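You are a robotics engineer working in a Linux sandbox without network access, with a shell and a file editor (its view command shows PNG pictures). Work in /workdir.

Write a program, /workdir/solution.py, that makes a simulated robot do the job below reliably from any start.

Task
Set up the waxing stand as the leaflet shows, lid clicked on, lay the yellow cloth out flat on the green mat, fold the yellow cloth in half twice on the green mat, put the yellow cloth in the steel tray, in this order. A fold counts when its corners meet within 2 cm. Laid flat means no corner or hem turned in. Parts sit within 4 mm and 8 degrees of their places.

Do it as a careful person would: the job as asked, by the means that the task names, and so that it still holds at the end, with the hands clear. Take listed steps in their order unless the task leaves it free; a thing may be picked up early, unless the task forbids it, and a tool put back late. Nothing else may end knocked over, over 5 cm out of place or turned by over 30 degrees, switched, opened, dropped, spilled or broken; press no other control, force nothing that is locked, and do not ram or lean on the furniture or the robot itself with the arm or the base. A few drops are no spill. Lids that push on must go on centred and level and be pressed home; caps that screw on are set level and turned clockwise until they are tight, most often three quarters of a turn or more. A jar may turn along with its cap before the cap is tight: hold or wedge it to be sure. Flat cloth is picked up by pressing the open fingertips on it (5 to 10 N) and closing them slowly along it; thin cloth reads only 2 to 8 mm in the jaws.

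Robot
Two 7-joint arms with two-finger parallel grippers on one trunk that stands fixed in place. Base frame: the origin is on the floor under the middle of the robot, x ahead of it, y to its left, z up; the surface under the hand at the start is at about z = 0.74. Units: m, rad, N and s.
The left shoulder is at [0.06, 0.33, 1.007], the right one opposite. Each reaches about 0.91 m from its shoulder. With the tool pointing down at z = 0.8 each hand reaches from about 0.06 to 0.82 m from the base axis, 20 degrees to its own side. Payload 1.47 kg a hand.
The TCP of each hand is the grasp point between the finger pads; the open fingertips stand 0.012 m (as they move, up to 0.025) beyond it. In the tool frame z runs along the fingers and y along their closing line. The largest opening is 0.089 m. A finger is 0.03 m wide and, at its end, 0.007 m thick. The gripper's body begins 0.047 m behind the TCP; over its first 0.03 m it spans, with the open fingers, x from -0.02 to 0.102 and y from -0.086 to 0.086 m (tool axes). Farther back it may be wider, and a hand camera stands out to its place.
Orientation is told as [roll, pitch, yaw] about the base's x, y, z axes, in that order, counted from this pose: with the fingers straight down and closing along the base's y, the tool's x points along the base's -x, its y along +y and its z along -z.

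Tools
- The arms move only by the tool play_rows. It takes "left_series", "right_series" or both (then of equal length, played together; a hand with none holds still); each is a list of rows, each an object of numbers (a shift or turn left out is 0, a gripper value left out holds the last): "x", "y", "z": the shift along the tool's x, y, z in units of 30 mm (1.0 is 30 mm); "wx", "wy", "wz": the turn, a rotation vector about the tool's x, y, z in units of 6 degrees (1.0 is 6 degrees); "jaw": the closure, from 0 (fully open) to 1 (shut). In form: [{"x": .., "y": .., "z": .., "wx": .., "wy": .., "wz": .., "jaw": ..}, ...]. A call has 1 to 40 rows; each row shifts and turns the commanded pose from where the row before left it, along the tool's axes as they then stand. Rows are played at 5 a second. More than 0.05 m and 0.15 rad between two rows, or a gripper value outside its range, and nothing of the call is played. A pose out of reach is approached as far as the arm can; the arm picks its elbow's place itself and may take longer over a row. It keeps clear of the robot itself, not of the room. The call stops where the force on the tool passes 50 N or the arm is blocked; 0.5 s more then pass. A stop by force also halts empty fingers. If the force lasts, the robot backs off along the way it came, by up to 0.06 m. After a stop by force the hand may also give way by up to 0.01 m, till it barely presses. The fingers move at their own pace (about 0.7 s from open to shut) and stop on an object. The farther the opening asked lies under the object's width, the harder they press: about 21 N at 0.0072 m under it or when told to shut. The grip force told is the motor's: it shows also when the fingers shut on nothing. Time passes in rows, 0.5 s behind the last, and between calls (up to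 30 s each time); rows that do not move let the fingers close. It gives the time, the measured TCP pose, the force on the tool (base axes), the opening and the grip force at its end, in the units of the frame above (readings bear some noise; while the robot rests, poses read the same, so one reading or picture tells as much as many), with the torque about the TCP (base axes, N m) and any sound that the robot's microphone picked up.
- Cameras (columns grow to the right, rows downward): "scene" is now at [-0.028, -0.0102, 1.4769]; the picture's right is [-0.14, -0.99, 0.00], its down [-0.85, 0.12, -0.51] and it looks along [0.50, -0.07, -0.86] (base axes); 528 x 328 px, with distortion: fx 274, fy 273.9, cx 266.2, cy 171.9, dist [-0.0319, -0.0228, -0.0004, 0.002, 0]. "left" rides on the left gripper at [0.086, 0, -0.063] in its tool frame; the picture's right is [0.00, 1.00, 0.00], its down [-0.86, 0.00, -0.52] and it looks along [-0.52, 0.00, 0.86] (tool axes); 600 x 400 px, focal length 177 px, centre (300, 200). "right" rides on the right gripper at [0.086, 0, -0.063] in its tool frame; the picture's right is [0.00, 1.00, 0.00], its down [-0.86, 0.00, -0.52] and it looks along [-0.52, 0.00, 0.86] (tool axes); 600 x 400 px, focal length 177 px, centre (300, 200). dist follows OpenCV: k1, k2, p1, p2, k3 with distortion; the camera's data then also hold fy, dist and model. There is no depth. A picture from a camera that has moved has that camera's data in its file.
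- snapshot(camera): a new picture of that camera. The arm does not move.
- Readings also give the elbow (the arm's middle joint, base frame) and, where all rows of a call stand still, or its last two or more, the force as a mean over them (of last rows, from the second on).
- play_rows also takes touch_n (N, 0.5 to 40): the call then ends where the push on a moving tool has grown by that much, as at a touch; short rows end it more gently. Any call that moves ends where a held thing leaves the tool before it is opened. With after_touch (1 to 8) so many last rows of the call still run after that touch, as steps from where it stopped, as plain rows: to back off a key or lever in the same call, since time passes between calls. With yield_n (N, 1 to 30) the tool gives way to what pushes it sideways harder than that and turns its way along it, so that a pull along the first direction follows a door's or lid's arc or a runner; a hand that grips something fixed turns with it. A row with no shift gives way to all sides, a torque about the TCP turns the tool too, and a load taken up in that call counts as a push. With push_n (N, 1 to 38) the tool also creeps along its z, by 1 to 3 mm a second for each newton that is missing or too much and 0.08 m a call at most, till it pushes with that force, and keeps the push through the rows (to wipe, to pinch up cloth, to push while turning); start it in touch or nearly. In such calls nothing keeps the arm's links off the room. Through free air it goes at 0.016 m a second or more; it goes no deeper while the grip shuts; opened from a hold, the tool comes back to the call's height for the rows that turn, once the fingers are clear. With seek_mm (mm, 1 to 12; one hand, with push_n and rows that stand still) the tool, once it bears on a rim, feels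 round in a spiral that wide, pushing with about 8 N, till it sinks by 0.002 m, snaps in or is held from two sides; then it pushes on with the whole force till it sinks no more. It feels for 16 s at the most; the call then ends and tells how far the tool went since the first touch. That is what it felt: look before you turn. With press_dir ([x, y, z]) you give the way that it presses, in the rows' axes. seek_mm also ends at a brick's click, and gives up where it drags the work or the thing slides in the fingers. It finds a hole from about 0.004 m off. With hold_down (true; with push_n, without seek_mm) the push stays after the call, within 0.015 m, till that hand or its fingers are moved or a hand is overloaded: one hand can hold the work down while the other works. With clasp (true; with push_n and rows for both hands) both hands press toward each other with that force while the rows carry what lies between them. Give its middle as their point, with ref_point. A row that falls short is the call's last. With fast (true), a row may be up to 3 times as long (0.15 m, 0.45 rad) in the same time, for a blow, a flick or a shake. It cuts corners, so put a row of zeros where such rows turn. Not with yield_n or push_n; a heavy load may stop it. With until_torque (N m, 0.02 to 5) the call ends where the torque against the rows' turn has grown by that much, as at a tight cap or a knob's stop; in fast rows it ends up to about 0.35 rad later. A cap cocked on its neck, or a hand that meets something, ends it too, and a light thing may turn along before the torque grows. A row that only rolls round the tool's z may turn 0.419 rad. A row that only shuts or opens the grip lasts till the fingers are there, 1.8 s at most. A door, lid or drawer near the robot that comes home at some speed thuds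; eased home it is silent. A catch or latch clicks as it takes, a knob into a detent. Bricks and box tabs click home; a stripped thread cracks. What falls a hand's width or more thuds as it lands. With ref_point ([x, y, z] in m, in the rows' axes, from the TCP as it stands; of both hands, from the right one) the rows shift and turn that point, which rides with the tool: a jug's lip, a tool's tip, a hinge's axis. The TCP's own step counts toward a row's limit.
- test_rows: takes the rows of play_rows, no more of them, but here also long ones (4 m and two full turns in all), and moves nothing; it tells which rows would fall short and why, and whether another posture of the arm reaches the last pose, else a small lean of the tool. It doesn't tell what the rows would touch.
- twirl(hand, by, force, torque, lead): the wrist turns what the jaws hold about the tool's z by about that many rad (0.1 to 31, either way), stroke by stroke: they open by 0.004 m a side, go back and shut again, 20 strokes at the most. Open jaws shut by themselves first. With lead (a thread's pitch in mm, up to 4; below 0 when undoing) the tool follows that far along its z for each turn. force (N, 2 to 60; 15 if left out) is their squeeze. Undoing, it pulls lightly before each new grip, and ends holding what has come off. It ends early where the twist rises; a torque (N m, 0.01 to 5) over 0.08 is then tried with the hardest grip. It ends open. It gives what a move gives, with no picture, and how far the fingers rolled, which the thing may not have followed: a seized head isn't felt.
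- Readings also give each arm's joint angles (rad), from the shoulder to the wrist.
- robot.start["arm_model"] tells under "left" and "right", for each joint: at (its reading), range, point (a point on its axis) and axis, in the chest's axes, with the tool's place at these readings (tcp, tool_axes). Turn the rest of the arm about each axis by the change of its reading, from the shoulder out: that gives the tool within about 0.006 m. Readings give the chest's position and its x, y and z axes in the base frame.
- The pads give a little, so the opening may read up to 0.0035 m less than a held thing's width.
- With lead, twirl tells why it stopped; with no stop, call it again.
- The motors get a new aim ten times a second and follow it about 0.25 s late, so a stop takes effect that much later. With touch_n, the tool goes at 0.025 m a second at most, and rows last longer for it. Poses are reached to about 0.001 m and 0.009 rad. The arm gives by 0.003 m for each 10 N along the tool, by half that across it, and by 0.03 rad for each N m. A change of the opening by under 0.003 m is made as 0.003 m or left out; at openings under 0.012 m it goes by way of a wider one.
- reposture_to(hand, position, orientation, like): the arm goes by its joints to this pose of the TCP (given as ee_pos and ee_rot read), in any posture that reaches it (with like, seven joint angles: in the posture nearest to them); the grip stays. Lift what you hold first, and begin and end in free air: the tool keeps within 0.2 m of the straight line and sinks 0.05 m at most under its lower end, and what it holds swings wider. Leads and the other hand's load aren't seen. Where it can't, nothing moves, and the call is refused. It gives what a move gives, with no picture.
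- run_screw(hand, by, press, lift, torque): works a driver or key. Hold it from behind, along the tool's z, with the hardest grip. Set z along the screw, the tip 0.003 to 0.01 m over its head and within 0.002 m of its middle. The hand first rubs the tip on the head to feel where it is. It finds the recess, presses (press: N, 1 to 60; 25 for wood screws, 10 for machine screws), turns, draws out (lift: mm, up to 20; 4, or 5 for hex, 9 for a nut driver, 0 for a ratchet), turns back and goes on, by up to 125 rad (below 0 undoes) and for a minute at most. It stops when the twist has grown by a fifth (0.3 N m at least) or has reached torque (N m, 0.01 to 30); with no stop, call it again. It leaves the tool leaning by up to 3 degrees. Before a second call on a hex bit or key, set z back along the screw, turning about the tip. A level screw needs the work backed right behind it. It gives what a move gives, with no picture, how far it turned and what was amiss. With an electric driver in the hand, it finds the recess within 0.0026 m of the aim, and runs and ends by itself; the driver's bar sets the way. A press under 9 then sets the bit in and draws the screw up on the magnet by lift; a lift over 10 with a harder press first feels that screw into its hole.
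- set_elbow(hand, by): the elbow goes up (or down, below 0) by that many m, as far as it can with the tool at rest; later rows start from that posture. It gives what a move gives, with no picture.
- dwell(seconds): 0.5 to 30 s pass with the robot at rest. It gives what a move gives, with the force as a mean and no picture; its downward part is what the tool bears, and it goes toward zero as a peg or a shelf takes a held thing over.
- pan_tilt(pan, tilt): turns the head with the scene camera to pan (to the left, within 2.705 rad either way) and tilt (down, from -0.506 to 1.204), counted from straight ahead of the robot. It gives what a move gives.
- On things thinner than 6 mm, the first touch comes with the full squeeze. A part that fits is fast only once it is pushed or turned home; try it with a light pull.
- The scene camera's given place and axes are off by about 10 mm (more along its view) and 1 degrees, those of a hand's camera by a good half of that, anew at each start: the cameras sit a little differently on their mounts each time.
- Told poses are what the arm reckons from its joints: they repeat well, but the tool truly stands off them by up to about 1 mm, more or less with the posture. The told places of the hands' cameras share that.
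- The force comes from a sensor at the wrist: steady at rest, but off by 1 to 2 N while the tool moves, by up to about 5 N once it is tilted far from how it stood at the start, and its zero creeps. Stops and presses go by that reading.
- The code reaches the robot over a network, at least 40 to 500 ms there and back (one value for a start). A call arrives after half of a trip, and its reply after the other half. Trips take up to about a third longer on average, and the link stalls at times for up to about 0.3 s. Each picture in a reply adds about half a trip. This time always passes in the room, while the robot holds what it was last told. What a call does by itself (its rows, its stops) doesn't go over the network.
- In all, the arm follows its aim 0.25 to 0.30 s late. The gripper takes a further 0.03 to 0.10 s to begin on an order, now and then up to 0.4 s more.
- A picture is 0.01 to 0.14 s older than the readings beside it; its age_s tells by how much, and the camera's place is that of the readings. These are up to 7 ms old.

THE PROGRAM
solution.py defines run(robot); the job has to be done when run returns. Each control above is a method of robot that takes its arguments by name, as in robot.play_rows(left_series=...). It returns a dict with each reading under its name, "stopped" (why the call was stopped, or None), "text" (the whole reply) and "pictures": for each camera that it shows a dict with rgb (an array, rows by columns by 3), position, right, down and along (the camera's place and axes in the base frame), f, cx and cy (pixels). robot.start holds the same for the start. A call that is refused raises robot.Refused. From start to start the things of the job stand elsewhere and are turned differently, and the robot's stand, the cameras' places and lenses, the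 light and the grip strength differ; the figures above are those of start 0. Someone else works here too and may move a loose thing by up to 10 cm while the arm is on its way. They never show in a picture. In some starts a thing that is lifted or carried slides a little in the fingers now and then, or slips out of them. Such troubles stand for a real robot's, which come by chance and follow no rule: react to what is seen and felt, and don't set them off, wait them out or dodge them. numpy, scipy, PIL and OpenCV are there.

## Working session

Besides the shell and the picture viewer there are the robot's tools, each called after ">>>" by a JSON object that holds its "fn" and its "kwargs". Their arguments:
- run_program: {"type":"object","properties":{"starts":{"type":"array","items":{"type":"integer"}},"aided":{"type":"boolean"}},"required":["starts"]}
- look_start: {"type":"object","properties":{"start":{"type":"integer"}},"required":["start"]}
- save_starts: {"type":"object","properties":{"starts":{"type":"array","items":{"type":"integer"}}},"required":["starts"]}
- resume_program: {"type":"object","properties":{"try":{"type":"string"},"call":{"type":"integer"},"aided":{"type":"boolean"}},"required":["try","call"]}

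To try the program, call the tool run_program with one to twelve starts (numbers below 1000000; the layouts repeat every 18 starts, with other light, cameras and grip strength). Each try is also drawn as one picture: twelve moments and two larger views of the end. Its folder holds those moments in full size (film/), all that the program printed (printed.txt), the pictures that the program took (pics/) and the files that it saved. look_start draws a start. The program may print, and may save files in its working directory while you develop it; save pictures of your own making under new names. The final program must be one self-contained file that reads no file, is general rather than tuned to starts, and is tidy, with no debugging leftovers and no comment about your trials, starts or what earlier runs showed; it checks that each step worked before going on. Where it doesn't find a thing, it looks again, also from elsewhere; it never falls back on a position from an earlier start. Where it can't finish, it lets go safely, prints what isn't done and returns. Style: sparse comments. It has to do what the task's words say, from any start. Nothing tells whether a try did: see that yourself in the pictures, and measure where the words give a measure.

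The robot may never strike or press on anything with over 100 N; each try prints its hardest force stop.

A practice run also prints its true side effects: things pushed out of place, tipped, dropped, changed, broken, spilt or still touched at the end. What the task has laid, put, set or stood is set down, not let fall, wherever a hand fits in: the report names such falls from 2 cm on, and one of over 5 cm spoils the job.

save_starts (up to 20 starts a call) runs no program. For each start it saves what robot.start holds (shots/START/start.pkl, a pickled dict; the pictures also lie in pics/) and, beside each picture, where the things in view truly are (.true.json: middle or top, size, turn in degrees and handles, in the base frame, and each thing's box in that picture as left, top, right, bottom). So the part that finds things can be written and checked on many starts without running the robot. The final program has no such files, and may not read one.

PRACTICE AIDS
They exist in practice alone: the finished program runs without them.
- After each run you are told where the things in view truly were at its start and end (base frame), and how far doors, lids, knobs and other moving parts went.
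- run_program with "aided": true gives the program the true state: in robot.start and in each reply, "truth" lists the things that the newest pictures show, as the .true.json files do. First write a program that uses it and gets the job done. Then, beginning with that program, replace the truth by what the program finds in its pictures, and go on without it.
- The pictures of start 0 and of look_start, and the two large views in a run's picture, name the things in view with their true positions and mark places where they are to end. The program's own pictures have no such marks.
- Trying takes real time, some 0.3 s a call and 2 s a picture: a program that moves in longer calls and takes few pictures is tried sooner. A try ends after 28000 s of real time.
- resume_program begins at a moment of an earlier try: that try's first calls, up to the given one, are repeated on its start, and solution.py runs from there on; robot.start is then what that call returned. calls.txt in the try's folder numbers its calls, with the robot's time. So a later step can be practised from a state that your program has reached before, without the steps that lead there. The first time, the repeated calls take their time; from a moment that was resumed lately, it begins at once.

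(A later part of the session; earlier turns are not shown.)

```bash
cd /workdir && grep -n "" runs/121_start157/log.txt | sed -n '/assembled/,$p' | grep -v "imbalance\|zero\|elbow" | cut -c1-250 | head -110
```

```text
47: 354.5 #202 CHECKPOINT assembled
48: 354.5 #202 STAGE assembled 354
49: 377.2 #214 heap [ 0.3844 -0.5855 -0.3572] [ 0.5408 -0.5485] [-0.8703 -0.4924] [ 0.5077 -0.5672] 0.00014585745202541633 True
52: 388.6 #218 pinched [(([ 0.5092, -0.5687,  0.7907]), ([ 0., -0.]), 0.002)]
53: 390.1 #219 lifted [0.002]
54: 390.1 #219    TRUE  [[0.402, -0.555, 0.745], [0.33, -0.658, 0.775], [0.411, -0.616, 0.773], [0.531, -0.553, 0.741]] open 0.27 top 0.798 d01 12 23 30 02 13 [129, 91, 139, 129, 68, 229]
55: 390.1 #219 trail -3.5 -4.28
56: 408.5 #226 trailed
57: 408.5 #226    TRUE  [[0.454, -0.339, 0.75], [0.487, -0.232, 0.745], [0.444, -0.332, 0.744], [0.471, -0.558, 0.794]] open 0.34 top 0.829 d01 12 23 30 02 13 [112, 109, 233, 224, 14, 330]
58: 414.0 #229 tip [ 0.4854 -0.2299] [-0.8083 -0.5888] [ 0.6034 -0.7975] True [148, 72]
61: 430.0 #233 pinched [(([ 0.4599, -0.2772,  0.7713]), ([ 0.06, -0.09]), 0.008)]
62: 431.5 #234 lifted [0.002]
63: 431.5 #234    TRUE  [[0.455, -0.333, 0.748], [0.469, -0.243, 0.745], [0.444, -0.333, 0.744], [0.471, -0.558, 0.795]] open 0.33 top 0.829 d01 12 23 30 02 13 [91, 93, 232, 230, 12, 319]
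64: 447.0 #243 hanging 0.342 room 0.129 -0.2 [(0.1), (0.0), (0.0), (0.4), (0.6), (1.1), (1.7)]
65: 447.0 #243    TRUE  [[0.587, -0.136, 1.01], [0.582, -0.022, 0.994], [0.634, -0.228, 0.832], [0.622, -0.391, 0.99]] open 0.24 top 1.057 d01 12 23 30 02 13 [115, 267, 227, 258, 206, 371]
66: 453.9 #246 laid
67: 453.9 #246    TRUE  [[0.287, -0.136, 0.791], [0.28, -0.023, 0.777], [0.481, -0.24, 0.754], [0.322, -0.39, 0.77]] open 0.47 top 0.838 d01 12 23 30 02 13 [114, 297, 219, 257, 223, 369]
68: 465.5 #250    TRUE kite [[0.285, -0.115, 0.761], [0.28, -0.022, 0.777], [0.481, -0.24, 0.754], [0.307, -0.379, 0.752]] open 0.49 top 0.82 d01 12 23 30 02 13 [94, 297, 223, 265, 233, 359]
69: 465.5 #250 tip [ 0.4843 -0.2387] [-0.7457 -0.6663] [-0.6009  0.7993] True [120, 108]
72: 480.7 #254 pinched [(([ 0.4437, -0.2612,  0.7689]), ([ 0.01, -0.  ]), 0.0032)]
73: 482.2 #255 lifted [0.002]
74: 482.2 #255    TRUE  [[0.286, -0.113, 0.76], [0.28, -0.022, 0.777], [0.473, -0.25, 0.755], [0.317, -0.376, 0.748]] open 0.49 top 0.819 d01 12 23 30 02 13 [93, 300, 201, 265, 232, 357]
75: 498.2 #265 hanging 0.279 room 0.017 -0.0 [(0.0), (0.2), (0.8), (1.7)]
76: 498.2 #265    TRUE  [[0.149, -0.06, 0.837], [0.237, -0.052, 1.008], [0.244, -0.364, 0.995], [0.213, -0.337, 0.783]] open 0.11 top 1.045 d01 12 23 30 02 13 [192, 312, 216, 289, 356, 364]
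77: 504.3 #268 laid
78: 504.3 #268    TRUE  [[0.267, -0.042, 0.744], [0.498, -0.055, 0.778], [0.5, -0.362, 0.761], [0.25, -0.348, 0.744]] open 0.73 top 0.815 d01 12 23 30 02 13 [234, 307, 251, 306, 396, 385]
79: 514.1 #275 survey 0.85 True blunt [5. 3. 2. 3.] sides [317. 262. 311. 269.]
80: 514.1 #275    TRUE  [[0.341, -0.043, 0.744], [0.564, -0.048, 0.744], [0.554, -0.362, 0.744], [0.331, -0.357, 0.744]] open 0.82 top 0.765 d01 12 23 30 02 13 [223, 314, 223, 314, 384, 387]
81: 514.1 #275 STAGE rough open 0.82 [223, 314, 223, 314, 384, 387] xy  z [0, 0, 0, 0] top 21
82: 514.1 #275 tip [ 0.3425 -0.0455] [1. 0.] [-0.0653 -0.9979] True [148, 148]
83: 514.1 #275 tip [ 0.3306 -0.3591] [ 1.     -0.0012] [0.0349 0.9994] True [148, 148]
87: 526.7 #280 pinched [(([ 0.3739, -0.0603,  0.7695]), ([-0., -0.]), 0.002), (([ 0.363, -0.346,  0.769]), ([0., 0.]), 0.002)]
88: 528.1 #281 lifted [0.002, 0.002]
89: 528.1 #281    TRUE  [[0.36, -0.043, 0.744], [0.564, -0.048, 0.744], [0.554, -0.362, 0.744], [0.352, -0.357, 0.744]] open 0.77 top 0.762 d01 12 23 30 02 13 [204, 314, 202, 314, 373, 375]
90: 536.4 #285 hanging 0.284 room 0.051 -0.2 [(0.0), (0.1)]
91: 536.4 #285    TRUE  [[0.611, -0.062, 1.016], [0.617, -0.058, 0.761], [0.626, -0.366, 0.754], [0.601, -0.367, 1.018]] open 0.11 top 1.044 d01 12 23 30 02 13 [255, 308, 265, 305, 402, 402]
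92: 543.0 #288 laid
93: 543.0 #288    TRUE  [[0.306, -0.059, 0.787], [0.576, -0.06, 0.744], [0.576, -0.369, 0.751], [0.303, -0.368, 0.785]] open 0.88 top 0.81 d01 12 23 30 02 13 [273, 309, 275, 309, 413, 414]
95: 553.2 #295 survey 0.938 True blunt [2. 6. 4. 2.] sides [315. 285. 312. 289.]
96: 553.2 #295    TRUE  [[0.254, -0.059, 0.744], [0.536, -0.059, 0.744], [0.535, -0.373, 0.751], [0.252, -0.367, 0.743]] open 0.89 top 0.77 d01 12 23 30 02 13 [282, 314, 283, 308, 421, 419]
97: 553.2 #295 STAGE anew open 0.89 [282, 314, 283, 308, 421, 419] xy  z [0, 0, 7, -1] top 26
98: 553.2 #295 tug 1 bent -4 [([30., -1.]), ([28.,  3.])]
100: 564.8 #300   tugged [([-4.7, -0.1,  6. ]), ([-4.7, -1.1,  6.5])]
101: 568.8 #304 survey 0.978 True blunt [3. 4. 7. 5.] sides [310. 305. 307. 313.]
102: 568.8 #304    TRUE  [[0.254, -0.06, 0.744], [0.563, -0.061, 0.744], [0.563, -0.371, 0.75], [0.251, -0.368, 0.745]] open 0.95 top 0.763 d01 12 23 30 02 13 [309, 310, 312, 308, 438, 438]
103: 568.8 #304 STAGE tug open 0.95 [309, 310, 312, 308, 438, 438] xy  z [0, 0, 6, 1] top 19
104: 568.8 #304 flat? 0.978 [3. 4. 7. 5.] [[-2. 14.  7.][-1. -0.  1.]] True
105: 568.8 #304 tip [ 0.5642 -0.0597] [-0.9975  0.0711] [-0.0372 -0.9993] True [112, 140]
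106: 568.8 #304 tip [ 0.5691 -0.3742] [-0.9997  0.0231] [-0.0899  0.9959] True [148, 116]
111: 589.1 #310 pinched [(([ 0.5351, -0.0721,  0.7694]), ([ 0.  , -0.01]), 0.0036), (([ 0.5394, -0.3602,  0.7688]), ([-0.,  0.]), 0.0043)]
112: 591.2 #311 lifted [0.002, 0.002]
113: 591.2 #311    TRUE  [[0.263, -0.054, 0.744], [0.545, -0.06, 0.744], [0.549, -0.371, 0.746], [0.262, -0.37, 0.745]] open 0.93 top 0.762 d01 12 23 30 02 13 [282, 311, 287, 316, 427, 420]
115: 599.6 #315 hanging 0.284 room 0.045 -0.2 [(0.1)]
116: 599.6 #315    TRUE  [[0.223, -0.058, 0.757], [0.237, -0.063, 1.02], [0.241, -0.366, 1.026], [0.214, -0.371, 0.758]] open 0.1 top 1.044 d01 12 23 30 02 13 [263, 303, 269, 313, 409, 405]
117: 605.9 #318 laid
118: 605.9 #318    TRUE  [[0.228, -0.057, 0.744], [0.495, -0.063, 0.789], [0.502, -0.366, 0.794], [0.227, -0.37, 0.744]] open 0.85 top 0.813 d01 12 23 30 02 13 [271, 303, 280, 313, 416, 410]
119: 615.0 #324 survey 0.949 True blunt [6. 5. 3. 3.] sides [318. 298. 315. 293.]
120: 615.0 #324    TRUE  [[0.302, -0.057, 0.744], [0.593, -0.064, 0.741], [0.602, -0.361, 0.741], [0.306, -0.374, 0.744]] open 0.89 top 0.768 d01 12 23 30 02 13 [291, 297, 296, 317, 427, 422]
121: 615.0 #324 STAGE anew open 0.89 [291, 297, 296, 317, 427, 422] xy  z [0, -3, -3, 0] top 24
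122: 615.0 #324 tip [ 0.3031 -0.0575] [ 1. -0.] [-0.0344 -0.9994] True [148, 148]
123: 615.0 #324 tip [ 0.3065 -0.376 ] [0.9999 0.0168] [-0.0367  0.9993] True [148, 148]
128: 634.0 #330 pinched [(([ 0.3342, -0.0735,  0.7694]), ([ 0.  , -0.01]), 0.002), (([ 0.3376, -0.3619,  0.7693]), ([-0.01, -0.  ]), 0.002)]
129: 635.5 #331 lifted [0.002, 0.002]
130: 635.5 #331    TRUE  [[0.322, -0.057, 0.744], [0.591, -0.064, 0.741], [0.599, -0.363, 0.741], [0.328, -0.374, 0.744]] open 0.83 top 0.769 d01 12 23 30 02 13 [269, 299, 271, 317, 413, 407]
131: 642.3 #334 hanging 0.284 room 0.053 -0.2 [(0.2)]
132: 642.3 #334    TRUE  [[0.612, -0.062, 1.016], [0.621, -0.057, 0.759], [0.612, -0.37, 0.758], [0.603, -0.368, 1.019]] open 0.09 top 1.043 d01 12 23 30 02 13 [257, 313, 261, 306, 402, 406]
133: 649.0 #337 laid
134: 649.0 #337    TRUE  [[0.305, -0.058, 0.787], [0.578, -0.058, 0.744], [0.575, -0.37, 0.751], [0.303, -0.369, 0.787]] open 0.86 top 0.81 d01 12 23 30 02 13 [276, 312, 274, 311, 414, 417]
136: 659.2 #344 survey 0.953 True blunt [2. 4. 1. 2.] sides [316. 289. 318. 289.]
137: 659.2 #344    TRUE  [[0.252, -0.058, 0.744], [0.538, -0.057, 0.744], [0.536, -0.373, 0.75], [0.245, -0.368, 0.744]] open 0.9 top 0.77 d01 12 23 30 02 13 [286, 316, 291, 310, 424, 427]
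138: 659.2 #344 STAGE anew open 0.9 [286, 316, 291, 310, 424, 427] xy  z [0, 0, 6, 0] top 26
139: 659.2 #344 tug 1 bent -4 [([29., -1.]), ([28.,  3.])]
141: 670.8 #349   tugged [([-5. ,  0.3,  6.3]), ([-4.5, -0.9,  7. ])]
142: 674.8 #353 survey 0.983 True blunt [3. 5. 7. 6.] sides [312. 307. 309. 314.]
143: 674.8 #353    TRUE  [[0.253, -0.058, 0.744], [0.564, -0.06, 0.744], [0.561, -0.371, 0.75], [0.248, -0.368, 0.744]] open 0.95 top 0.762 d01 12 23 30 02 13 [311, 311, 313, 310, 439, 441]
144: 674.8 #353 STAGE tug open 0.95 [311, 311, 313, 310, 439, 441] xy  z [0, 0, 6, 0] top 18
145: 674.8 #353 flat? 0.983 [3. 5. 7. 6.] [[-1. 17.  4.][-3. -3. -4.]] True
146: 674.8 #353 tip [ 0.5653 -0.0557] [-0.9995 -0.0312] [-0.0334 -0.9994] True [108, 148]
147: 674.8 #353 tip [ 0.5667 -0.3734] [-0.9999 -0.0172] [-0.0915  0.9958] True [148, 100]
154: 697.2 #361 pinched [(([ 0.5363, -0.0717,  0.7695]), ([ 0.01, -0.  ]), 0.0043), (([ 0.5377, -0.3609,  0.7688]), ([-0.,  0.]), 0.0032)]
155: 699.2 #362 lifted [0.002, 0.002]
156: 699.2 #362    TRUE  [[0.265, -0.056, 0.744], [0.544, -0.06, 0.744], [0.548, -0.372, 0.746], [0.264, -0.371, 0.745]] open 0.92 top 0.762 d01 12 23 30 02 13 [279, 312, 284, 315, 424, 418]
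157: 706.4 #365 hanging 0.284 room 0.046 -0.2 [(0.1)]
158: 706.4 #365    TRUE  [[0.234, -0.058, 0.756], [0.237, -0.063, 1.02], [0.242, -0.367, 1.027], [0.222, -0.372, 0.758]] open 0.09 top 1.045 d01 12 23 30 02 13 [264, 304, 270, 314, 411, 405]
159: 712.6 #368 laid
160: 712.6 #368    TRUE  [[0.226, -0.058, 0.744], [0.498, -0.064, 0.789], [0.503, -0.367, 0.795], [0.227, -0.372, 0.744]] open 0.85 top 0.813 d01 12 23 30 02 13 [276, 303, 281, 314, 418, 413]
161: 722.5 #374 survey 0.945 True blunt [7. 5. 3. 4.] sides [315. 297. 314. 294.]
162: 722.5 #374    TRUE  [[0.303, -0.056, 0.744], [0.597, -0.069, 0.741], [0.603, -0.362, 0.741], [0.305, -0.374, 0.744]] open 0.9 top 0.767 d01 12 23 30 02 13 [294, 293, 298, 318, 429, 422]
163: 722.5 #374 STAGE anew open 0.9 [294, 293, 298, 318, 429, 422] xy  z [0, -3, -3, 0] top 23
164: 722.5 #374 tip [ 0.3041 -0.0558] [ 0.9995 -0.0317] [-0.0347 -0.9994] True [148, 148]
165: 722.5 #374 tip [ 0.3051 -0.3767] [0.9995 0.032 ] [-0.0249  0.9997] True [148, 148]
168: 742.8 #378 pinched [(([ 0.3355, -0.0718,  0.7694]), ([ 0.01, -0.01]), 0.0032), (([ 0.3371, -0.3628,  0.7688]), ([ 0., -0.]), 0.002)]
169: 744.3 #379 lifted [0.002, 0.002]
170: 744.3 #379    TRUE  [[0.324, -0.057, 0.744], [0.594, -0.067, 0.741], [0.599, -0.364, 0.741], [0.326, -0.372, 0.744]] open 0.84 top 0.768 d01 12 23 30 02 13 [270, 297, 273, 315, 412, 406]
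171: 751.2 #382 hanging 0.284 room 0.055 -0.1 [(0.2)]
172: 751.2 #382    TRUE  [[0.61, -0.066, 1.016], [0.617, -0.058, 0.759], [0.616, -0.37, 0.756], [0.601, -0.367, 1.018]] open 0.11 top 1.045 d01 12 23 30 02 13 [257, 312, 262, 301, 400, 404]
173: 756.9 #385 laid
174: 756.9 #385    TRUE  [[0.304, -0.062, 0.787], [0.577, -0.057, 0.744], [0.576, -0.37, 0.751], [0.301, -0.366, 0.787]] open 0.88 top 0.811 d01 12 23 30 02 13 [276, 313, 277, 304, 412, 417]
176: 767.0 #392 survey 0.948 True blunt [3. 4. 1. 1.] sides [317. 289. 316. 290.]
177: 767.0 #392    TRUE  [[0.252, -0.061, 0.744], [0.536, -0.056, 0.744], [0.536, -0.372, 0.75], [0.251, -0.366, 0.743]] open 0.9 top 0.769 d01 12 23 30 02 13 [284, 316, 285, 305, 421, 421]
178: 767.0 #392 STAGE anew open 0.9 [284, 316, 285, 305, 421, 421] xy  z [0, 0, 6, -1] top 25
179: 767.0 #392 tug 1 bent -5 [([30., -1.]), ([29.,  3.])]
181: 778.7 #397   tugged [([-6.2,  1. ,  7.8]), ([-5. , -1. ,  7.5])]
182: 782.8 #401 survey 0.973 True blunt [3. 4. 9. 9.] sides [310. 309. 306. 309.]
183: 782.8 #401    TRUE  [[0.25, -0.059, 0.744], [0.563, -0.06, 0.744], [0.561, -0.37, 0.75], [0.251, -0.367, 0.744]] open 0.95 top 0.764 d01 12 23 30 02 13 [313, 310, 310, 308, 440, 438]
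184: 782.8 #401 STAGE tug open 0.95 [313, 310, 310, 308, 440, 438] xy  z [0, 0, 6, 0] top 20
185: 782.8 #401 flat? 0.973 [3. 4. 9. 9.] [[ 2. 20.  3.][-2. -2. -2.]] True
186: 782.8 #401 tip [ 0.5654 -0.0573] [-1.    -0.003] [-0.0411 -0.9992] True [148, 148]
187: 782.8 #401 tip [ 0.5673 -0.373 ] [-0.9999 -0.0121] [-0.1203  0.9927] True [148, 88]
194: 805.3 #409 pinched [(([ 0.5353, -0.0725,  0.7696]), ([ 0.  , -0.01]), 0.0043), (([ 0.5377, -0.36  ,  0.7689]), ([-0.,  0.]), 0.0036)]
```

```bash
cd /workdir && grep -n "" runs/121_start153/log.txt | sed -n '/assembled/,$p' | grep -v "imbalance\|zero\|elbow" | cut -c1-230 | sed -n 1,150p | grep -v "pinched\|TRUE  .*top 0.7[67]. d01.*zzz" | head -120; ls runs/121_start157/pics | tail -40 | tr '\n' ' '; cat mont
```

```text
45: 287.7 #192 CHECKPOINT assembled
46: 287.7 #192 STAGE assembled 288
47: 306.0 #203 heap [ 0.4172 -0.4609 -0.1237] [ 0.5642 -0.3921] [-0.7622 -0.6473] [ 0.5352 -0.4167] 0.0026729878319508016 True
51: 318.2 #208 lifted [0.002]
52: 318.2 #208    TRUE  [[0.429, -0.428, 0.745], [0.38, -0.544, 0.775], [0.448, -0.486, 0.773], [0.556, -0.393, 0.742]] open 0.27 top 0.798 d01 12 23 30 02 13 [129, 89, 146, 132, 67, 234]
53: 318.2 #208 trail -3.26 -4.24
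54: 335.1 #215 trailed
55: 335.1 #215    TRUE  [[0.441, -0.225, 0.751], [0.518, -0.134, 0.757], [0.458, -0.23, 0.743], [0.477, -0.464, 0.794]] open 0.31 top 0.828 d01 12 23 30 02 13 [119, 114, 240, 245, 19, 335]
56: 340.2 #218 tip [ 0.5171 -0.1327] [-0.7526 -0.6585] [-0.1997 -0.9799] False [8, 8]
57: 345.0 #220 trail -4.24 -4.64
58: 360.5 #227 trailed
59: 360.5 #227    TRUE  [[0.441, -0.229, 0.748], [0.515, -0.134, 0.744], [0.461, -0.234, 0.743], [0.471, -0.481, 0.792]] open 0.31 top 0.828 d01 12 23 30 02 13 [120, 114, 252, 258, 21, 353]
60: 366.6 #230 tip [ 0.5101 -0.1352] [-0.8514 -0.5245] [-0.2545 -0.9671] False [8, 8]
61: 371.4 #232 trail -4.64 -3.94
62: 387.5 #239 trailed
63: 387.5 #239    TRUE  [[0.385, -0.257, 0.744], [0.345, -0.131, 0.756], [0.507, -0.233, 0.744], [0.477, -0.458, 0.791]] open 0.35 top 0.829 d01 12 23 30 02 13 [133, 192, 232, 226, 124, 354]
64: 393.6 #242 tip [ 0.3461 -0.1292] [ 0.2174 -0.9761] [ 0.7626 -0.6468] False [8, 8]
70: 414.7 #250 lifted [0.0024]
71: 414.7 #250    TRUE  [[0.385, -0.257, 0.744], [0.362, -0.163, 0.783], [0.504, -0.232, 0.744], [0.477, -0.458, 0.791]] open 0.33 top 0.829 d01 12 23 30 02 13 [104, 163, 232, 226, 122, 317]
72: 426.9 #257 hanging 0.34 room 0.143 -0.0 [(0.2), (0.4), (0.9), (1.0), (2.0)]
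73: 426.9 #257    TRUE  [[0.514, -0.108, 0.872], [0.589, 0.062, 1.05], [0.618, -0.107, 0.84], [0.628, -0.282, 0.995]] open 0.28 top 1.05 d01 12 23 30 02 13 [257, 271, 234, 242, 109, 351]
74: 431.6 #260 laid
75: 431.6 #260    TRUE  [[0.377, -0.131, 0.744], [0.287, 0.059, 0.833], [0.475, -0.124, 0.744], [0.328, -0.282, 0.774]] open 0.46 top 0.833 d01 12 23 30 02 13 [228, 277, 218, 162, 98, 348]
76: 442.0 #264    TRUE kite [[0.377, -0.131, 0.743], [0.288, 0.059, 0.833], [0.474, -0.124, 0.744], [0.296, -0.265, 0.752]] open 0.51 top 0.833 d01 12 23 30 02 13 [228, 276, 227, 157, 97, 334]
77: 442.0 #264 tip [ 0.4774 -0.1249] [-0.7656 -0.6434] [-0.6253  0.7804] True [148, 132]
82: 458.1 #270 lifted [0.002]
83: 458.1 #270    TRUE  [[0.377, -0.131, 0.744], [0.288, 0.059, 0.833], [0.465, -0.13, 0.744], [0.304, -0.263, 0.753]] open 0.5 top 0.833 d01 12 23 30 02 13 [228, 274, 209, 151, 88, 332]
84: 466.6 #275 hanging 0.272 room 0.007 0.1 [(0.1), (1.2), (4.4)]
85: 466.6 #275    TRUE  [[0.277, -0.054, 0.795], [0.23, 0.028, 1.066], [0.246, -0.252, 1.007], [0.211, -0.266, 0.783]] open 0.1 top 1.066 d01 12 23 30 02 13 [287, 287, 227, 222, 292, 409]
86: 471.1 #278 laid
87: 471.1 #278    TRUE  [[0.277, -0.048, 0.744], [0.49, 0.025, 0.834], [0.505, -0.251, 0.772], [0.251, -0.26, 0.744]] open 0.68 top 0.834 d01 12 23 30 02 13 [242, 283, 256, 214, 307, 383]
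88: 478.8 #284 survey 0.813 True blunt [1. 5. 5. 3.] sides [295. 287. 265. 275.]
89: 478.8 #284    TRUE  [[0.339, -0.038, 0.744], [0.623, 0.031, 0.741], [0.576, -0.245, 0.748], [0.331, -0.267, 0.744]] open 0.77 top 0.769 d01 12 23 30 02 13 [292, 280, 246, 229, 315, 417]
90: 478.8 #284 STAGE rough open 0.77 [292, 280, 246, 229, 315, 417] xy  z [0, -3, 4, 0] top 25
91: 478.8 #284 tip [0.3319 0.0027] [0.9928 0.1198] [ 0.0135 -0.9999] True [92, 96]
92: 478.8 #284 tip [ 0.3284 -0.2683] [0.9985 0.0555] [0.0543 0.9985] True [148, 76]
93: 478.8 #284 tip [0.6159 0.0479] [-0.8811 -0.473 ] [ 0.1148 -0.9934] False [60, 16]
94: 478.8 #284 tip [ 0.6081 -0.2593] [-0.999   0.0456] [-0.0514  0.9987] True [100, 80]
95: 478.8 #284 tip [0.3319 0.0027] [0.9928 0.1198] [ 0.0135 -0.9999] True [92, 96]
96: 478.8 #284 tip [ 0.3284 -0.2683] [0.9985 0.0555] [0.0543 0.9985] True [148, 76]
102: 497.6 #291 lifted [0.0016, 0.002]
103: 497.6 #291    TRUE  [[0.337, -0.02, 0.752], [0.621, 0.033, 0.741], [0.576, -0.249, 0.748], [0.351, -0.265, 0.744]] open 0.72 top 0.766 d01 12 23 30 02 13 [289, 286, 226, 246, 331, 402]
104: 506.0 #296 STAGE slipped lay_anew there is too little cloth between the hands
105: 516.1 #302 survey 0.275 True blunt [ 6. 12. 14.  4.] sides [302.  83. 276.  86.]
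106: 516.1 #302    TRUE  [[0.43, 0.031, 0.752], [0.461, 0.049, 0.751], [0.441, -0.24, 0.744], [0.421, -0.244, 0.749]] open 0.26 top 0.785 d01 12 23 30 02 13 [36, 290, 21, 275, 271, 296]
107: 516.1 #302 STAGE anew open 0.26 [36, 290, 21, 275, 271, 296] xy [36, 290, 20, 275, 271, 296] z [8, 7, 0, 5] top 41
108: 522.5 #306 heap [ 0.4172 -0.4609 -0.1237] [0.4728 0.0551] [-0.2186 -0.9758] [0.4635 0.0131] 0.37211914737251695 True
113: 538.4 #313 lifted [0.0032]
114: 538.4 #313    TRUE  [[0.437, 0.005, 0.749], [0.472, 0.026, 0.76], [0.444, -0.235, 0.744], [0.448, -0.229, 0.747]] open 0.24 top 0.779 d01 12 23 30 02 13 [42, 263, 8, 234, 240, 256]
115: 538.4 #313 trail -2.58 -4.2
116: 555.1 #320 trailed
117: 555.1 #320    TRUE  [[0.435, -0.438, 0.816], [0.472, -0.462, 0.797], [0.461, -0.269, 0.745], [0.464, -0.282, 0.756]] open 0.22 top 0.84 d01 12 23 30 02 13 [48, 200, 17, 170, 185, 185]
118: 564.6 #325 trail -4.2 -4.6
119: 580.7 #332 trailed
120: 580.7 #332    TRUE  [[0.447, -0.438, 0.816], [0.47, -0.467, 0.8], [0.423, -0.249, 0.744], [0.472, -0.275, 0.744]] open 0.21 top 0.841 d01 12 23 30 02 13 [40, 230, 55, 180, 204, 200]
121: 590.2 #337 trail -4.6 -3.9
122: 607.3 #344 trailed
123: 607.3 #344    TRUE  [[0.429, -0.441, 0.816], [0.477, -0.451, 0.796], [0.432, -0.245, 0.744], [0.446, -0.269, 0.754]] open 0.22 top 0.841 d01 12 23 30 02 13 [53, 217, 30, 184, 209, 189]
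124: 618.3 #349 STAGE missed open_up
126: 634.8 #357 survey 0.22 True blunt [13.  0. 10.  6.] sides [183.  94. 179.  97.]
127: 634.8 #357    TRUE  [[0.46, -0.076, 0.759], [0.51, -0.123, 0.744], [0.433, -0.245, 0.744], [0.415, -0.205, 0.744]] open 0.21 top 0.795 d01 12 23 30 02 13 [70, 144, 44, 137, 172, 125]
128: 634.8 #357 STAGE rough open 0.21 [70, 144, 44, 137, 172, 125] xy [69, 144, 44, 137, 171, 125] z [15, 0, 0, 0] top 51
129: 641.2 #361 heap [ 0.4172 -0.4609 -0.1237] [ 0.3634 -0.2604] [0.7651 0.6439] [ 0.3963 -0.2327] 0.11121183720448034 True
134: 661.8 #368 lifted [0.0024]
135: 661.8 #368    TRUE  [[0.46, -0.077, 0.759], [0.51, -0.123, 0.744], [0.433, -0.246, 0.744], [0.415, -0.204, 0.743]] open 0.2 top 0.793 d01 12 23 30 02 13 [70, 145, 46, 136, 172, 125]
136: 661.8 #368 trail -3.23 -3.23
137: 677.0 #375 trailed
138: 677.0 #375    TRUE  [[0.43, -0.161, 0.744], [0.499, -0.285, 0.744], [0.49, -0.479, 0.783], [0.469, -0.29, 0.744]] open 0.31 top 0.843 d01 12 23 30 02 13 [142, 198, 194, 135, 326, 30]
139: 683.8 #379 heap [ 0.4172 -0.4609 -0.1237] [ 0.4316 -0.1662] [ 0.0196 -0.9998] [ 0.4324 -0.2092] 0.1476135495260777 True
144: 706.0 #386 lifted [0.002]
145: 706.0 #386    TRUE  [[0.447, -0.177, 0.754], [0.502, -0.283, 0.743], [0.492, -0.461, 0.745], [0.47, -0.286, 0.744]] open 0.29 top 0.791 d01 12 23 30 02 13 [120, 178, 176, 112, 288, 32]
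146: 706.0 #386 trail -5.48 -1.06
147: 726.7 #393 trailed
148: 726.7 #393    TRUE  [[0.464, -0.483, 0.82], [0.462, -0.248, 0.75], [0.448, -0.119, 0.752], [0.503, -0.256, 0.764]] open 0.34 top 0.835 d01 12 23 30 02 13 [245, 130, 148, 237, 371, 44]
149: 731.4 #396 tip [ 0.4503 -0.1117] [-0.8309 -0.5564] [ 0.5181 -0.8553] True [88, 68]
153: 748.0 #401 lifted [0.002]
154: 748.0 #401    TRUE  [[0.465, -0.483, 0.82], [0.462, -0.248, 0.75], [0.433, -0.126, 0.746], [0.504, -0.256, 0.762]] open 0.33 top 0.836 d01 12 23 30 02 13 [245, 125, 149, 238, 366, 44]
155: 760.3 #409 hanging 0.36 room 0.11 0.1 [(0.4), (0.2), (0.2), (0.2), (0.5), (0.7)]
156: 760.3 #409    TRUE  [[0.614, -0.311, 1.022], [0.625, -0.136, 0.829], [0.594, 0.084, 0.998], [0.637, -0.073, 0.93]] open 0.24 top 1.038 d01 12 23 30 02 13 [261, 279, 176, 256, 396, 120]
157: 765.0 #412 laid
158: 765.0 #412    TRUE  [[0.314, -0.313, 0.804], [0.47, -0.145, 0.757], [0.294, 0.086, 0.778], [0.384, -0.075, 0.753]] open 0.49 top 0.82 d01 12 23 30 02 13 [234, 291, 186, 253, 400, 111]
159: 772.2 #416    TRUE kite [[0.295, -0.306, 0.752], [0.47, -0.145, 0.758], [0.294, 0.086, 0.779], [0.383, -0.071, 0.763]] open 0.5 top 0.811 d01 12 23 30 02 13 [238, 291, 181, 251, 393, 114]
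160: 772.2 #416 tip [ 0.4685 -0.1569] [-0.7693 -0.6389] [-0.4862  0.8739] False [132, 8]
164: 788.5 #421 lifted [0.002]
165: 788.5 #421    TRUE  [[0.306, -0.303, 0.753], [0.461, -0.147, 0.745], [0.294, 0.086, 0.779], [0.384, -0.068, 0.767]] open 0.5 top 0.811 d01 12 23 30 02 13 [220, 289, 179, 248, 390, 112]
167: 799.5 #428 hanging 0.284 room 0.013 0.6 [(-0.4), (-0.1), (-0.1), (0.5)]
168: 799.5 #428    TRUE  [[0.216, -0.282, 0.773], [0.251, -0.274, 1.019], [0.242, 0.038, 1.009], [0.245, -0.006, 0.776]] open 0.09 top 1.044 d01 12 23 30 02 13 [249, 312, 237, 278, 398, 362]
169: 805.0 #431 laid
170: 805.0 #431    TRUE  [[0.241, -0.279, 0.749], [0.511, -0.274, 0.788], [0.504, 0.038, 0.78], [0.247, 0.0, 0.744]] open 0.8 top 0.813 d01 12 23 30 02 13 [273, 312, 262, 279, 413, 383]
171: 814.1 #437 survey 0.906 True blunt [1. 3. 4. 3.] sides [322. 281. 300. 283.]
172: 814.1 #437    TRUE  [[0.319, -0.279, 0.749], [0.605, -0.259, 0.741], [0.584, 0.037, 0.741], [0.32, 0.018, 0.744]] open 0.86 top 0.764 d01 12 23 30 02 13 [287, 297, 265, 297, 412, 397]
173: 814.1 #437 STAGE rough open 0.86 [287, 297, 265, 297, 412, 397] xy  z [5, -3, -3, 0] top 20
174: 814.1 #437 tip [0.3184 0.0232] [0.9966 0.0827] [ 0.028  -0.9996] True [148, 120]
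175: 814.1 #437 tip [ 0.3198 -0.2796] [ 0.9994 -0.0354] [-0.0434  0.9991] True [108, 140]
181: 833.3 #444 lifted [0.002, 0.0024]
182: 833.3 #444    TRUE  [[0.326, -0.28, 0.745], [0.603, -0.261, 0.741], [0.585, 0.037, 0.741], [0.332, 0.01, 0.744]] open 0.82 top 0.764 d01 12 23 30 02 13 [278, 299, 254, 290, 409, 383]
183: 840.7 #448 hanging 0.284 room 0.036 0.4 [(0.2), (0.3)]
184: 840.7 #448    TRUE  [[0.599, -0.266, 1.005], [0.62, -0.252, 0.771], [0.617, 0.05, 0.772], [0.599, 0.026, 1.009]] open 0.1 top 1.04 d01 12 23 30 02 13 [235, 302, 239, 292, 393, 367]
185: 846.6 #451 laid
186: 846.6 #451    TRUE  [[0.3, -0.266, 0.772], [0.558, -0.255, 0.756], [0.56, 0.048, 0.745], [0.3, 0.027, 0.777]] open 0.83 top 0.809 d01 12 23 30 02 13 [259, 303, 263, 293, 409, 383]
187: 854.9 #457 survey 0.901 True blunt [7. 8. 5. 3.] sides [310. 276. 316. 280.]
188: 854.9 #457    TRUE  [[0.27, -0.264, 0.744], [0.518, -0.256, 0.756], [0.52, 0.051, 0.745], [0.258, 0.028, 0.743]] open 0.84 top 0.776 d01 12 23 30 02 13 [248, 307, 263, 292, 402, 385]
189: 854.9 #457 STAGE anew open 0.84 [248, 307, 263, 292, 402, 385] xy  z [0, 12, 1, -1] top 32
190: 854.9 #457 tug 1 bent -6 [([ 46., -13.]), ([47., -7.])]
192: 865.0 #462   tugged [([-4.9,  1.4,  8. ]), ([-4.1,  0.3,  6.7])]
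193: 872.2 #468 survey 0.914 True blunt [ 9. 10. 12.  7.] sides [294. 304. 301. 287.]
194: 872.2 #468    TRUE  [[0.269, -0.264, 0.744], [0.555, -0.256, 0.747], [0.564, 0.038, 0.745], [0.258, 0.028, 0.744]] open 0.88 top 0.77 d01 12 23 30 02 13 [286, 294, 306, 292, 422, 411]
195: 872.2 #468 STAGE tug open 0.88 [286, 294, 306, 292, 422, 411] xy  z [0, 3, 1, 0] top 26
196: 872.2 #468 tip [0.5683 0.04  ] [-0.998   0.0634] [-0.1232 -0.9924] True [136, 84]
197: 872.2 #468 tip [ 0.5601 -0.2595] [-0.9977 -0.0671] [-0.1134  0.9935] True [148, 148]
203: 888.2 #475 lifted [0.002, 0.002]
204: 888.2 #475    TRUE  [[0.266, -0.264, 0.745], [0.538, -0.257, 0.744], [0.547, 0.039, 0.744], [0.27, 0.036, 0.744]] open 0.87 top 0.763 d01 12 23 30 02 13 [272, 296, 277, 300, 413, 397]
205: 897.1 #480 hanging 0.284 room 0.032 0.5 [(-0.3), (0.0), (-0.1)]
206: 897.1 #480    TRUE  [[0.216, -0.264, 0.758], [0.236, -0.262, 1.021], [0.234, 0.042, 1.019], [0.232, 0.034, 0.766]] open 0.11 top 1.046 d01 12 23 30 02 13 [264, 304, 253, 299, 403, 391]
207: 902.1 #483 laid
208: 902.1 #483    TRUE  [[0.227, -0.266, 0.746], [0.497, -0.264, 0.79], [0.494, 0.04, 0.788], [0.234, 0.032, 0.744]] open 0.85 top 0.814 d01 12 23 30 02 13 [274, 304, 264, 298, 408, 399]
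209: 910.5 #489 survey 0.946 True blunt [11.  8.  4.  3.] sides [310. 286. 305. 299.]
210: 910.5 #489    TRUE  [[0.306, -0.273, 0.746], [0.613, -0.257, 0.741], [0.592, 0.04, 0.742], [0.31, 0.032, 0.744]] open 0.88 top 0.768 d01 12 23 30 02 13 [307, 298, 282, 305, 424, 419]
211: 910.5 #489 STAGE anew open 0.88 [307, 298, 282, 305, 424, 419] xy  z [2, -3, -2, 0] top 24
212: 910.5 #489 tip [0.3092 0.0327] [0.9813 0.1926] [-0.046  -0.9989] True [84, 148]
371_right.json 371_right.png 391_left.json 391_left.png 392_right.json 392_right.png 401_left.json 401_left.png 402_right.json 402_right.png 423_left.json 423_left.png 424_right.json 424_right.png 442_left.json 442_left.png 443_right.json 443_right.png 451_left.json 451_left.png 452_right.json 452_right.png 479_left.json 479_left.png 480_right.json 480_right.png 484_right.json 484_right.png 507_left.json 507_left.png 520_left.json 520_left.png 532_left.json 532_left.png 556_right.json 556_right.png 575_left.json 575_left.png 576_right.json 576_right.png cat: mont: No such file or directory
```

```bash
cd /workdir && grep -n "" runs/121_start159/log.txt | sed -n '/assembled/,$p' | grep -v "imbalance\|zero\|elbow" | cut -c1-230 | sed -n 1,75p; grep -n FORCE -B3 -A3 runs/121_start153/log.txt | head; grep -n "passed its limit" -B6 -A4 runs/121_start153/log.txt | cut -c1-260
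```

```text
51: 281.7 #182 CHECKPOINT assembled
52: 281.7 #182 STAGE assembled 282
54: 299.6 #191 heap [ 0.6475 -0.3536 -0.1626] [ 0.796  -0.2901] [-0.8003 -0.5996] [ 0.7655 -0.3129] 0.0009377466782482108 True
57: 309.5 #195 pinched [(([ 0.7719, -0.313 ,  0.791 ]), ([ 0.05, -0.  ]), 0.002)]
58: 310.7 #196 lifted [0.002]
59: 310.7 #196    TRUE  [[0.659, -0.321, 0.745], [0.609, -0.437, 0.775], [0.677, -0.381, 0.773], [0.791, -0.283, 0.759]] open 0.28 top 0.798 d01 12 23 30 02 13 [130, 88, 151, 138, 69, 239]
60: 310.7 #196 trail -3.31 -4.22
61: 326.9 #203 trailed
62: 326.9 #203    TRUE  [[0.525, -0.118, 0.745], [0.597, -0.017, 0.744], [0.471, -0.152, 0.743], [0.563, -0.372, 0.789]] open 0.4 top 0.829 d01 12 23 30 02 13 [124, 185, 243, 261, 64, 359]
64: 332.3 #206 tip [ 0.5981 -0.0121] [ 0.4354 -0.9002] [-0.843  -0.5378] False [72, 128]
66: 338.8 #209 trail -4.22 -4.62
67: 354.1 #216 trailed
68: 354.1 #216    TRUE  [[0.541, -0.12, 0.745], [0.581, -0.011, 0.744], [0.479, -0.149, 0.743], [0.559, -0.381, 0.789]] open 0.41 top 0.827 d01 12 23 30 02 13 [116, 172, 250, 265, 68, 373]
69: 357.9 #218 tip [ 0.5826 -0.0057] [ 0.4792 -0.8777] [-0.8376 -0.5462] True [76, 124]
74: 376.2 #224 pinched [(([ 0.5975, -0.0546,  0.7695]), ([-0.01,  0.  ]), 0.0052)]
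75: 377.4 #225 lifted [0.002]
76: 377.4 #225    TRUE  [[0.541, -0.12, 0.744], [0.592, -0.027, 0.744], [0.479, -0.149, 0.743], [0.559, -0.382, 0.79]] open 0.39 top 0.828 d01 12 23 30 02 13 [106, 166, 251, 267, 68, 359]
77: 389.2 #233 hanging 0.36 room 0.154 0.4 [(-0.2), (0.2), (0.2), (0.3), (0.8), (0.8)]
78: 389.2 #233    TRUE  [[0.374, 0.065, 0.986], [0.444, 0.164, 0.993], [0.442, -0.017, 0.839], [0.445, -0.21, 0.989]] open 0.25 top 1.03 d01 12 23 30 02 13 [121, 238, 244, 284, 182, 374]
79: 391.8 #234    TRUE rolled [[0.489, 0.065, 0.957], [0.55, 0.173, 1.003], [0.551, -0.012, 0.849], [0.555, -0.21, 1.004]] open 0.28 top 1.032 d01 12 23 30 02 13 [132, 241, 251, 287, 146, 383]
80: 399.8 #238 laid
81: 399.8 #238    TRUE  [[0.676, 0.065, 0.763], [0.742, 0.167, 0.773], [0.584, -0.012, 0.744], [0.746, -0.21, 0.77]] open 0.35 top 0.813 d01 12 23 30 02 13 [122, 241, 257, 284, 121, 377]
82: 409.4 #242    TRUE kite [[0.674, 0.076, 0.749], [0.743, 0.166, 0.774], [0.584, -0.012, 0.744], [0.773, -0.162, 0.744]] open 0.39 top 0.81 d01 12 23 30 02 13 [116, 241, 241, 258, 126, 331]
83: 409.4 #242 tip [ 0.5936 -0.0267] [ 0.705  -0.7092] [0.1896 0.9819] False [148, 8]
88: 427.1 #248 pinched [(([ 0.6271, -0.0105,  0.7693]), ([ 0.02, -0.01]), 0.0076)]
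89: 428.3 #249 lifted [0.002]
90: 428.3 #249    TRUE  [[0.656, 0.066, 0.772], [0.742, 0.168, 0.773], [0.587, -0.015, 0.744], [0.779, -0.158, 0.749]] open 0.35 top 0.81 d01 12 23 30 02 13 [133, 242, 239, 257, 110, 329]
91: 429.1 #250 STAGE slipped open_up there is too little cloth between the hands
92: 439.0 #256 survey 0.342 True blunt [18. 19. 20. 14.] sides [256.  82. 235. 172.]
93: 439.0 #256    TRUE  [[0.68, -0.053, 0.749], [0.729, 0.091, 0.748], [0.588, 0.001, 0.744], [0.785, -0.144, 0.744]] open 0.32 top 0.783 d01 12 23 30 02 13 [152, 167, 245, 139, 107, 242]
94: 439.0 #256 STAGE rough open 0.32 [152, 167, 245, 139, 107, 242] xy [152, 167, 245, 139, 107, 242] z [5, 4, 0, 0] top 39
95: 445.3 #259 heap [ 0.6475 -0.3536 -0.1626] [ 0.7796 -0.182 ] [-0.6217  0.7832] [ 0.7529 -0.1484] 0.10725495574467754 True
99: 462.3 #265 pinched [(([ 0.7565, -0.1425,  0.7721]), ([0.02, 0.2 ]), 0.0076)]
100: 464.0 #266 lifted [0.0023]
101: 464.0 #266    TRUE  [[0.681, -0.047, 0.753], [0.729, 0.091, 0.749], [0.588, 0.001, 0.744], [0.776, -0.145, 0.744]] open 0.31 top 0.783 d01 12 23 30 02 13 [146, 167, 238, 137, 105, 241]
102: 464.0 #266 trail -4.83 -4.2
103: 479.2 #273 trailed
104: 479.2 #273    TRUE  [[0.512, -0.163, 0.744], [0.512, -0.042, 0.746], [0.615, -0.173, 0.758], [0.556, -0.363, 0.801]] open 0.36 top 0.838 d01 12 23 30 02 13 [121, 167, 204, 213, 104, 329]
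105: 483.1 #275 tip [ 0.513  -0.0382] [ 0.7251 -0.6887] [-0.6524 -0.7579] True [120, 124]
108: 497.2 #279 pinched [(([ 0.5405, -0.0828,  0.7694]), ([ 0., -0.]), 0.0065)]
109: 498.4 #280 lifted [0.002]
110: 498.4 #280    TRUE  [[0.51, -0.163, 0.744], [0.52, -0.048, 0.745], [0.606, -0.165, 0.76], [0.557, -0.362, 0.802]] open 0.34 top 0.838 d01 12 23 30 02 13 [115, 146, 207, 213, 97, 321]
111: 509.1 #287 hanging 0.316 room 0.125 0.5 [(0.1), (0.6), (0.6), (1.0), (1.4)]
112: 509.1 #287    TRUE  [[0.424, -0.02, 0.85], [0.43, 0.159, 0.979], [0.459, 0.033, 0.963], [0.451, -0.172, 1.008]] open 0.27 top 1.042 d01 12 23 30 02 13 [221, 130, 210, 221, 130, 333]
113: 512.8 #289    TRUE rolled [[0.551, -0.013, 0.859], [0.541, 0.166, 0.986], [0.569, 0.034, 0.977], [0.55, -0.171, 1.023]] open 0.25 top 1.041 d01 12 23 30 02 13 [220, 135, 211, 228, 128, 339]
114: 521.4 #293 laid
115: 521.4 #293    TRUE  [[0.604, -0.013, 0.746], [0.732, 0.153, 0.76], [0.732, 0.032, 0.744], [0.75, -0.17, 0.788]] open 0.29 top 0.823 d01 12 23 30 02 13 [210, 122, 208, 218, 136, 325]
116: 529.8 #297    TRUE kite [[0.604, -0.013, 0.746], [0.732, 0.153, 0.76], [0.73, 0.035, 0.744], [0.753, -0.155, 0.774]] open 0.33 top 0.81 d01 12 23 30 02 13 [210, 119, 194, 208, 135, 309]
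117: 529.8 #297 tip [ 0.6035 -0.0128] [ 0.6084 -0.7937] [0.7725 0.6351] True [148, 76]
120: 544.8 #301 pinched [(([ 0.642 , -0.0383,  0.7688]), ([-0.  ,  0.01]), 0.0023)]
121: 545.9 #302 lifted [0.002]
122: 545.9 #302    TRUE  [[0.616, -0.031, 0.75], [0.732, 0.153, 0.76], [0.73, 0.035, 0.744], [0.751, -0.155, 0.775]] open 0.32 top 0.81 d01 12 23 30 02 13 [218, 119, 194, 185, 132, 309]
123: 547.5 #304 STAGE slipped open_up there is too little cloth between the hands
124: 558.3 #310 survey 0.245 True blunt [13.  0. 19. 21.] sides [248.  23. 257. 178.]
125: 558.3 #310    TRUE  [[0.591, -0.099, 0.757], [0.714, 0.099, 0.744], [0.74, 0.021, 0.745], [0.737, -0.126, 0.784]] open 0.23 top 0.793 d01 12 23 30 02 13 [233, 82, 152, 151, 192, 230]
126: 558.3 #310 STAGE rough open 0.23 [233, 82, 152, 151, 192, 230] xy [233, 82, 147, 148, 191, 226] z [13, 0, 1, 40] top 49
127: 564.6 #313 heap [ 0.6475 -0.3536 -0.1626] [ 0.7695 -0.133 ] [-0.9269  0.3753] [ 0.7296 -0.1168] 0.13686396509157134 True
132: 587.8 #321 pinched [(([ 0.735 , -0.1227,  0.7703]), ([ 0.02, -0.12]), 0.0072)]
133: 589.0 #322 lifted [0.0032]
134: 589.0 #322    TRUE  [[0.6, -0.108, 0.757], [0.714, 0.099, 0.744], [0.74, 0.021, 0.744], [0.737, -0.161, 0.765]] open 0.21 top 0.795 d01 12 23 30 02 13 [237, 82, 183, 147, 191, 262]
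135: 589.0 #322 trail -4.31 -4.31
136: 604.2 #329 trailed
137: 604.2 #329    TRUE  [[0.472, -0.176, 0.744], [0.592, -0.033, 0.746], [0.506, -0.164, 0.746], [0.548, -0.397, 0.826]] open 0.39 top 0.847 d01 12 23 30 02 13 [187, 157, 250, 248, 36, 375]
138: 617.4 #339 heap [ 0.6475 -0.3536 -0.1626] [ 0.5934 -0.0416] [-0.1547 -0.988 ] [ 0.5867 -0.0841] 0.15215697583799287 False
143: 639.4 #346 pinched [(([ 0.5895, -0.084 ,  0.7691]), ([-0.  ,  0.01]), 0.0072)]
144: 640.5 #347 lifted [0.002]
145: 640.5 #347    TRUE  [[0.472, -0.176, 0.744], [0.59, -0.048, 0.744], [0.504, -0.16, 0.745], [0.544, -0.417, 0.753]] open 0.41 top 0.788 d01 12 23 30 02 13 [174, 141, 260, 252, 36, 372]
146: 640.5 #347 trail -2.52 -4.21
147: 657.1 #354 trailed
148: 657.1 #354    TRUE  [[0.576, -0.163, 0.744], [0.572, -0.367, 0.806], [0.542, -0.163, 0.758], [0.43, -0.048, 0.763]] open 0.33 top 0.824 d01 12 23 30 02 13 [213, 212, 161, 187, 37, 352]
149: 661.0 #356 tip [ 0.4261 -0.0389] [ 0.7662 -0.6426] [ 0.383  -0.9238] False [8, 8]
150: 664.9 #357 trail -4.21 -4.61
151: 680.2 #364 trailed
152: 680.2 #364    TRUE  [[0.582, -0.163, 0.744], [0.567, -0.38, 0.803], [0.518, -0.15, 0.748], [0.434, -0.043, 0.771]] open 0.31 top 0.825 d01 12 23 30 02 13 [225, 242, 138, 192, 65, 364]
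153: 684.0 #366 tip [ 0.4196 -0.0397] [ 0.9824 -0.1866] [ 0.454 -0.891] False [8, 28]
215- 917.7 #492   imbalance [ 0.33 -0.42] [(9.3), (7.9)]
216- 919.2 #493   imbalance [0.31 0.17] [(9.0), (10.1)]
217- 920.6 #494   imbalance [-1.    0.24] [(7.5), (9.9)]
218- 922.1 #495   imbalance [0.34 0.15] [(8.7), (9.6)]
219- 923.5 #496   imbalance [-0.04 -0.42] [(7.4), (11.5)]
220- 925.0 #497   imbalance [ 0.06 -0.24] [(8.7), (10.1)]
221: 931.1 #498    >> play_rows ['stopped in row 8 (right hand): the force on the tool passed its limit at 50 N (the readings are from after the stop); the commanded pose is now the measured one']
222- 931.1 #498       was left (([ 0.38,  0.22,  0.43,  2.46, -0.2 ,  0.48, -0.4 ]), ([0.3402, 0.0268, 0.7682])) now [ 0.38  0.22  0.43  2.46 -0.2   0.48 -0.41] [0.3404 0.0246 0.7704] [ 0.0091 -0.0105] [-1.2 -0.4  5.3]
223- 931.1 #498       was right (([ 0.14, -0.13,  0.11,  2.9 ,  0.04,  0.38, -1.4 ]), ([ 0.3395, -0.2613,  0.7684])) now [ 0.14 -0.14  0.1   2.9   0.04  0.39 -1.4 ] [ 0.3387 -0.2616  0.7692] [-0.004  -0.0002] [-3.1 -0.3  6.5]
224- 931.1 #498 pinched [(([0.3404, 0.0246, 0.7704]), ([ 0.01, -0.01]), 0.0036), (([ 0.3387, -0.2616,  0.7692]), ([-0., -0.]), 0.002)]
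225- 932.3 #499 lifted [0.002, 0.002]
```

```bash
cd /workdir && ls runs/121_start152/pics | grep png | tr '\n' ' '; ls; type mont; cat runs/121_start152/calls.txt | sed -n 128,160p | cut -c1-160
```

```text
000_left.png 000_right.png 000_scene.png 015_scene.png 017_left.png 020_left.png 022_left.png 025_left.png 027_left.png 030_left.png 032_left.png 035_left.png 039_left.png 041_left.png 044_left.png 046_left.png 051_left.png 055_left.png 062_left.png 065_left.png 067_left.png 072_left.png 076_left.png 091_left.png 093_left.png 096_left.png 100_left.png 104_left.png 111_left.png 114_left.png 116_left.png 121_left.png 124_left.png 131_left.png 134_left.png 136_left.png 141_left.png 144_left.png 146_left.png 148_left.png 151_left.png 153_left.png 156_left.png 158_left.png 166_left.png 168_left.png 171_left.png 173_left.png 175_left.png 178_left.png 180_left.png 182_left.png 185_left.png 187_left.png 189_left.png 191_left.png 194_left.png 196_left.png 198_left.png 201_left.png 203_left.png 205_left.png 207_left.png 210_left.png 212_left.png 214_left.png 216_left.png 219_left.png 221_left.png 223_left.png __pycache__
at.py
bl.py
brief.sh
ce.py
crop.py
dev
e1.py
ed.py
f1.py
f2.py
f3.py
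flap.py
kite.py
last.sh
last3.py
lg.sh
m1.py
m2.py
m3.py
me.py
mk.sh
mont.py
pe.py
pics
pinchstat.py
pk.py
pp.py
pr.sh
ps2.py
pv.py
runs
shots
solution.py
sp.py
sr.py
st.sh
start0
sv.py
sv.sh
tv.py
undef.py
v
128 218.5 s play_rows
129 218.7 s snapshot
130 221.0 s play_rows
131 221.3 s snapshot
132 223.4 s play_rows
133 225.3 s play_rows
134 226.2 s play_rows
135 227.3 s play_rows
136 231.8 s play_rows
137 235.9 s play_rows
138 236.1 s snapshot
139 240.8 s play_rows
140 241.0 s snapshot
141 244.9 s play_rows
142 245.1 s snapshot
143 249.8 s play_rows
144 250.0 s snapshot
145 256.2 s play_rows
146 256.4 s snapshot
147 260.4 s play_rows
148 260.6 s snapshot
149 266.1 s play_rows
150 266.3 s snapshot
151 272.8 s play_rows
152 272.9 s snapshot
153 275.1 s play_rows
154 275.3 s snapshot
155 277.5 s play_rows
156 277.7 s snapshot
157 282.2 s play_rows
158 282.4 s snapshot
159 287.2 s play_rows
160 287.3 s snapshotbash: type: mont: not found
```

```bash
cd /workdir && cat mont.py; cat ed.py; python3 - <<'E'
import cv2, numpy as np
ims=[cv2.imread(f'runs/121_start152/pics/{n}_left.png') for n in ('141','144','146','148','151','153')]
cv2.imwrite('v/m.png', np.vstack([np.hstack(ims[:3]),np.hstack(ims[3:])]))
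E
```

```text
import cv2,numpy as np,sys
def mont(files,out,cols=3,scale=1.0,labels=None):
    ims=[]
    for i,f in enumerate(files):
        im=cv2.imread(f) if isinstance(f,str) else f
        if scale!=1: im=cv2.resize(im,None,fx=scale,fy=scale,interpolation=cv2.INTER_CUBIC if scale>1 else cv2.INTER_AREA)
        im=im.copy()
        l=labels[i] if labels else (f[-28:] if isinstance(f,str) else str(i))
        cv2.putText(im,l,(3,14),0,0.45,(0,255,255),1)
        ims.append(im)
    h=max(i.shape[0] for i in ims);w=max(i.shape[1] for i in ims)
    rows=(len(ims)+cols-1)//cols
    M=np.zeros((rows*h,cols*w,3),np.uint8)
    for k,im in enumerate(ims):
        M[k//cols*h:k//cols*h+im.shape[0],k%cols*w:k%cols*w+im.shape[1]]=im
    cv2.imwrite(out,M)
if __name__=='__main__':
    mont(sys.argv[4:],sys.argv[1],int(sys.argv[2]),float(sys.argv[3]))
class Ed:
    def __init__(s,f): s.f=f; s.s=open(f).read()
    def rep(s,a,b,n=1):
        assert s.s.count(a)==n,(a,s.s.count(a)); s.s=s.s.replace(a,b)
    def between(s,a,b,new):
        i=s.s.index(a); j=s.s.index(b,i) if b else len(s.s); s.s=s.s[:i]+new+s.s[j:]
    def save(s): open(s.f,'w').write(s.s)
```

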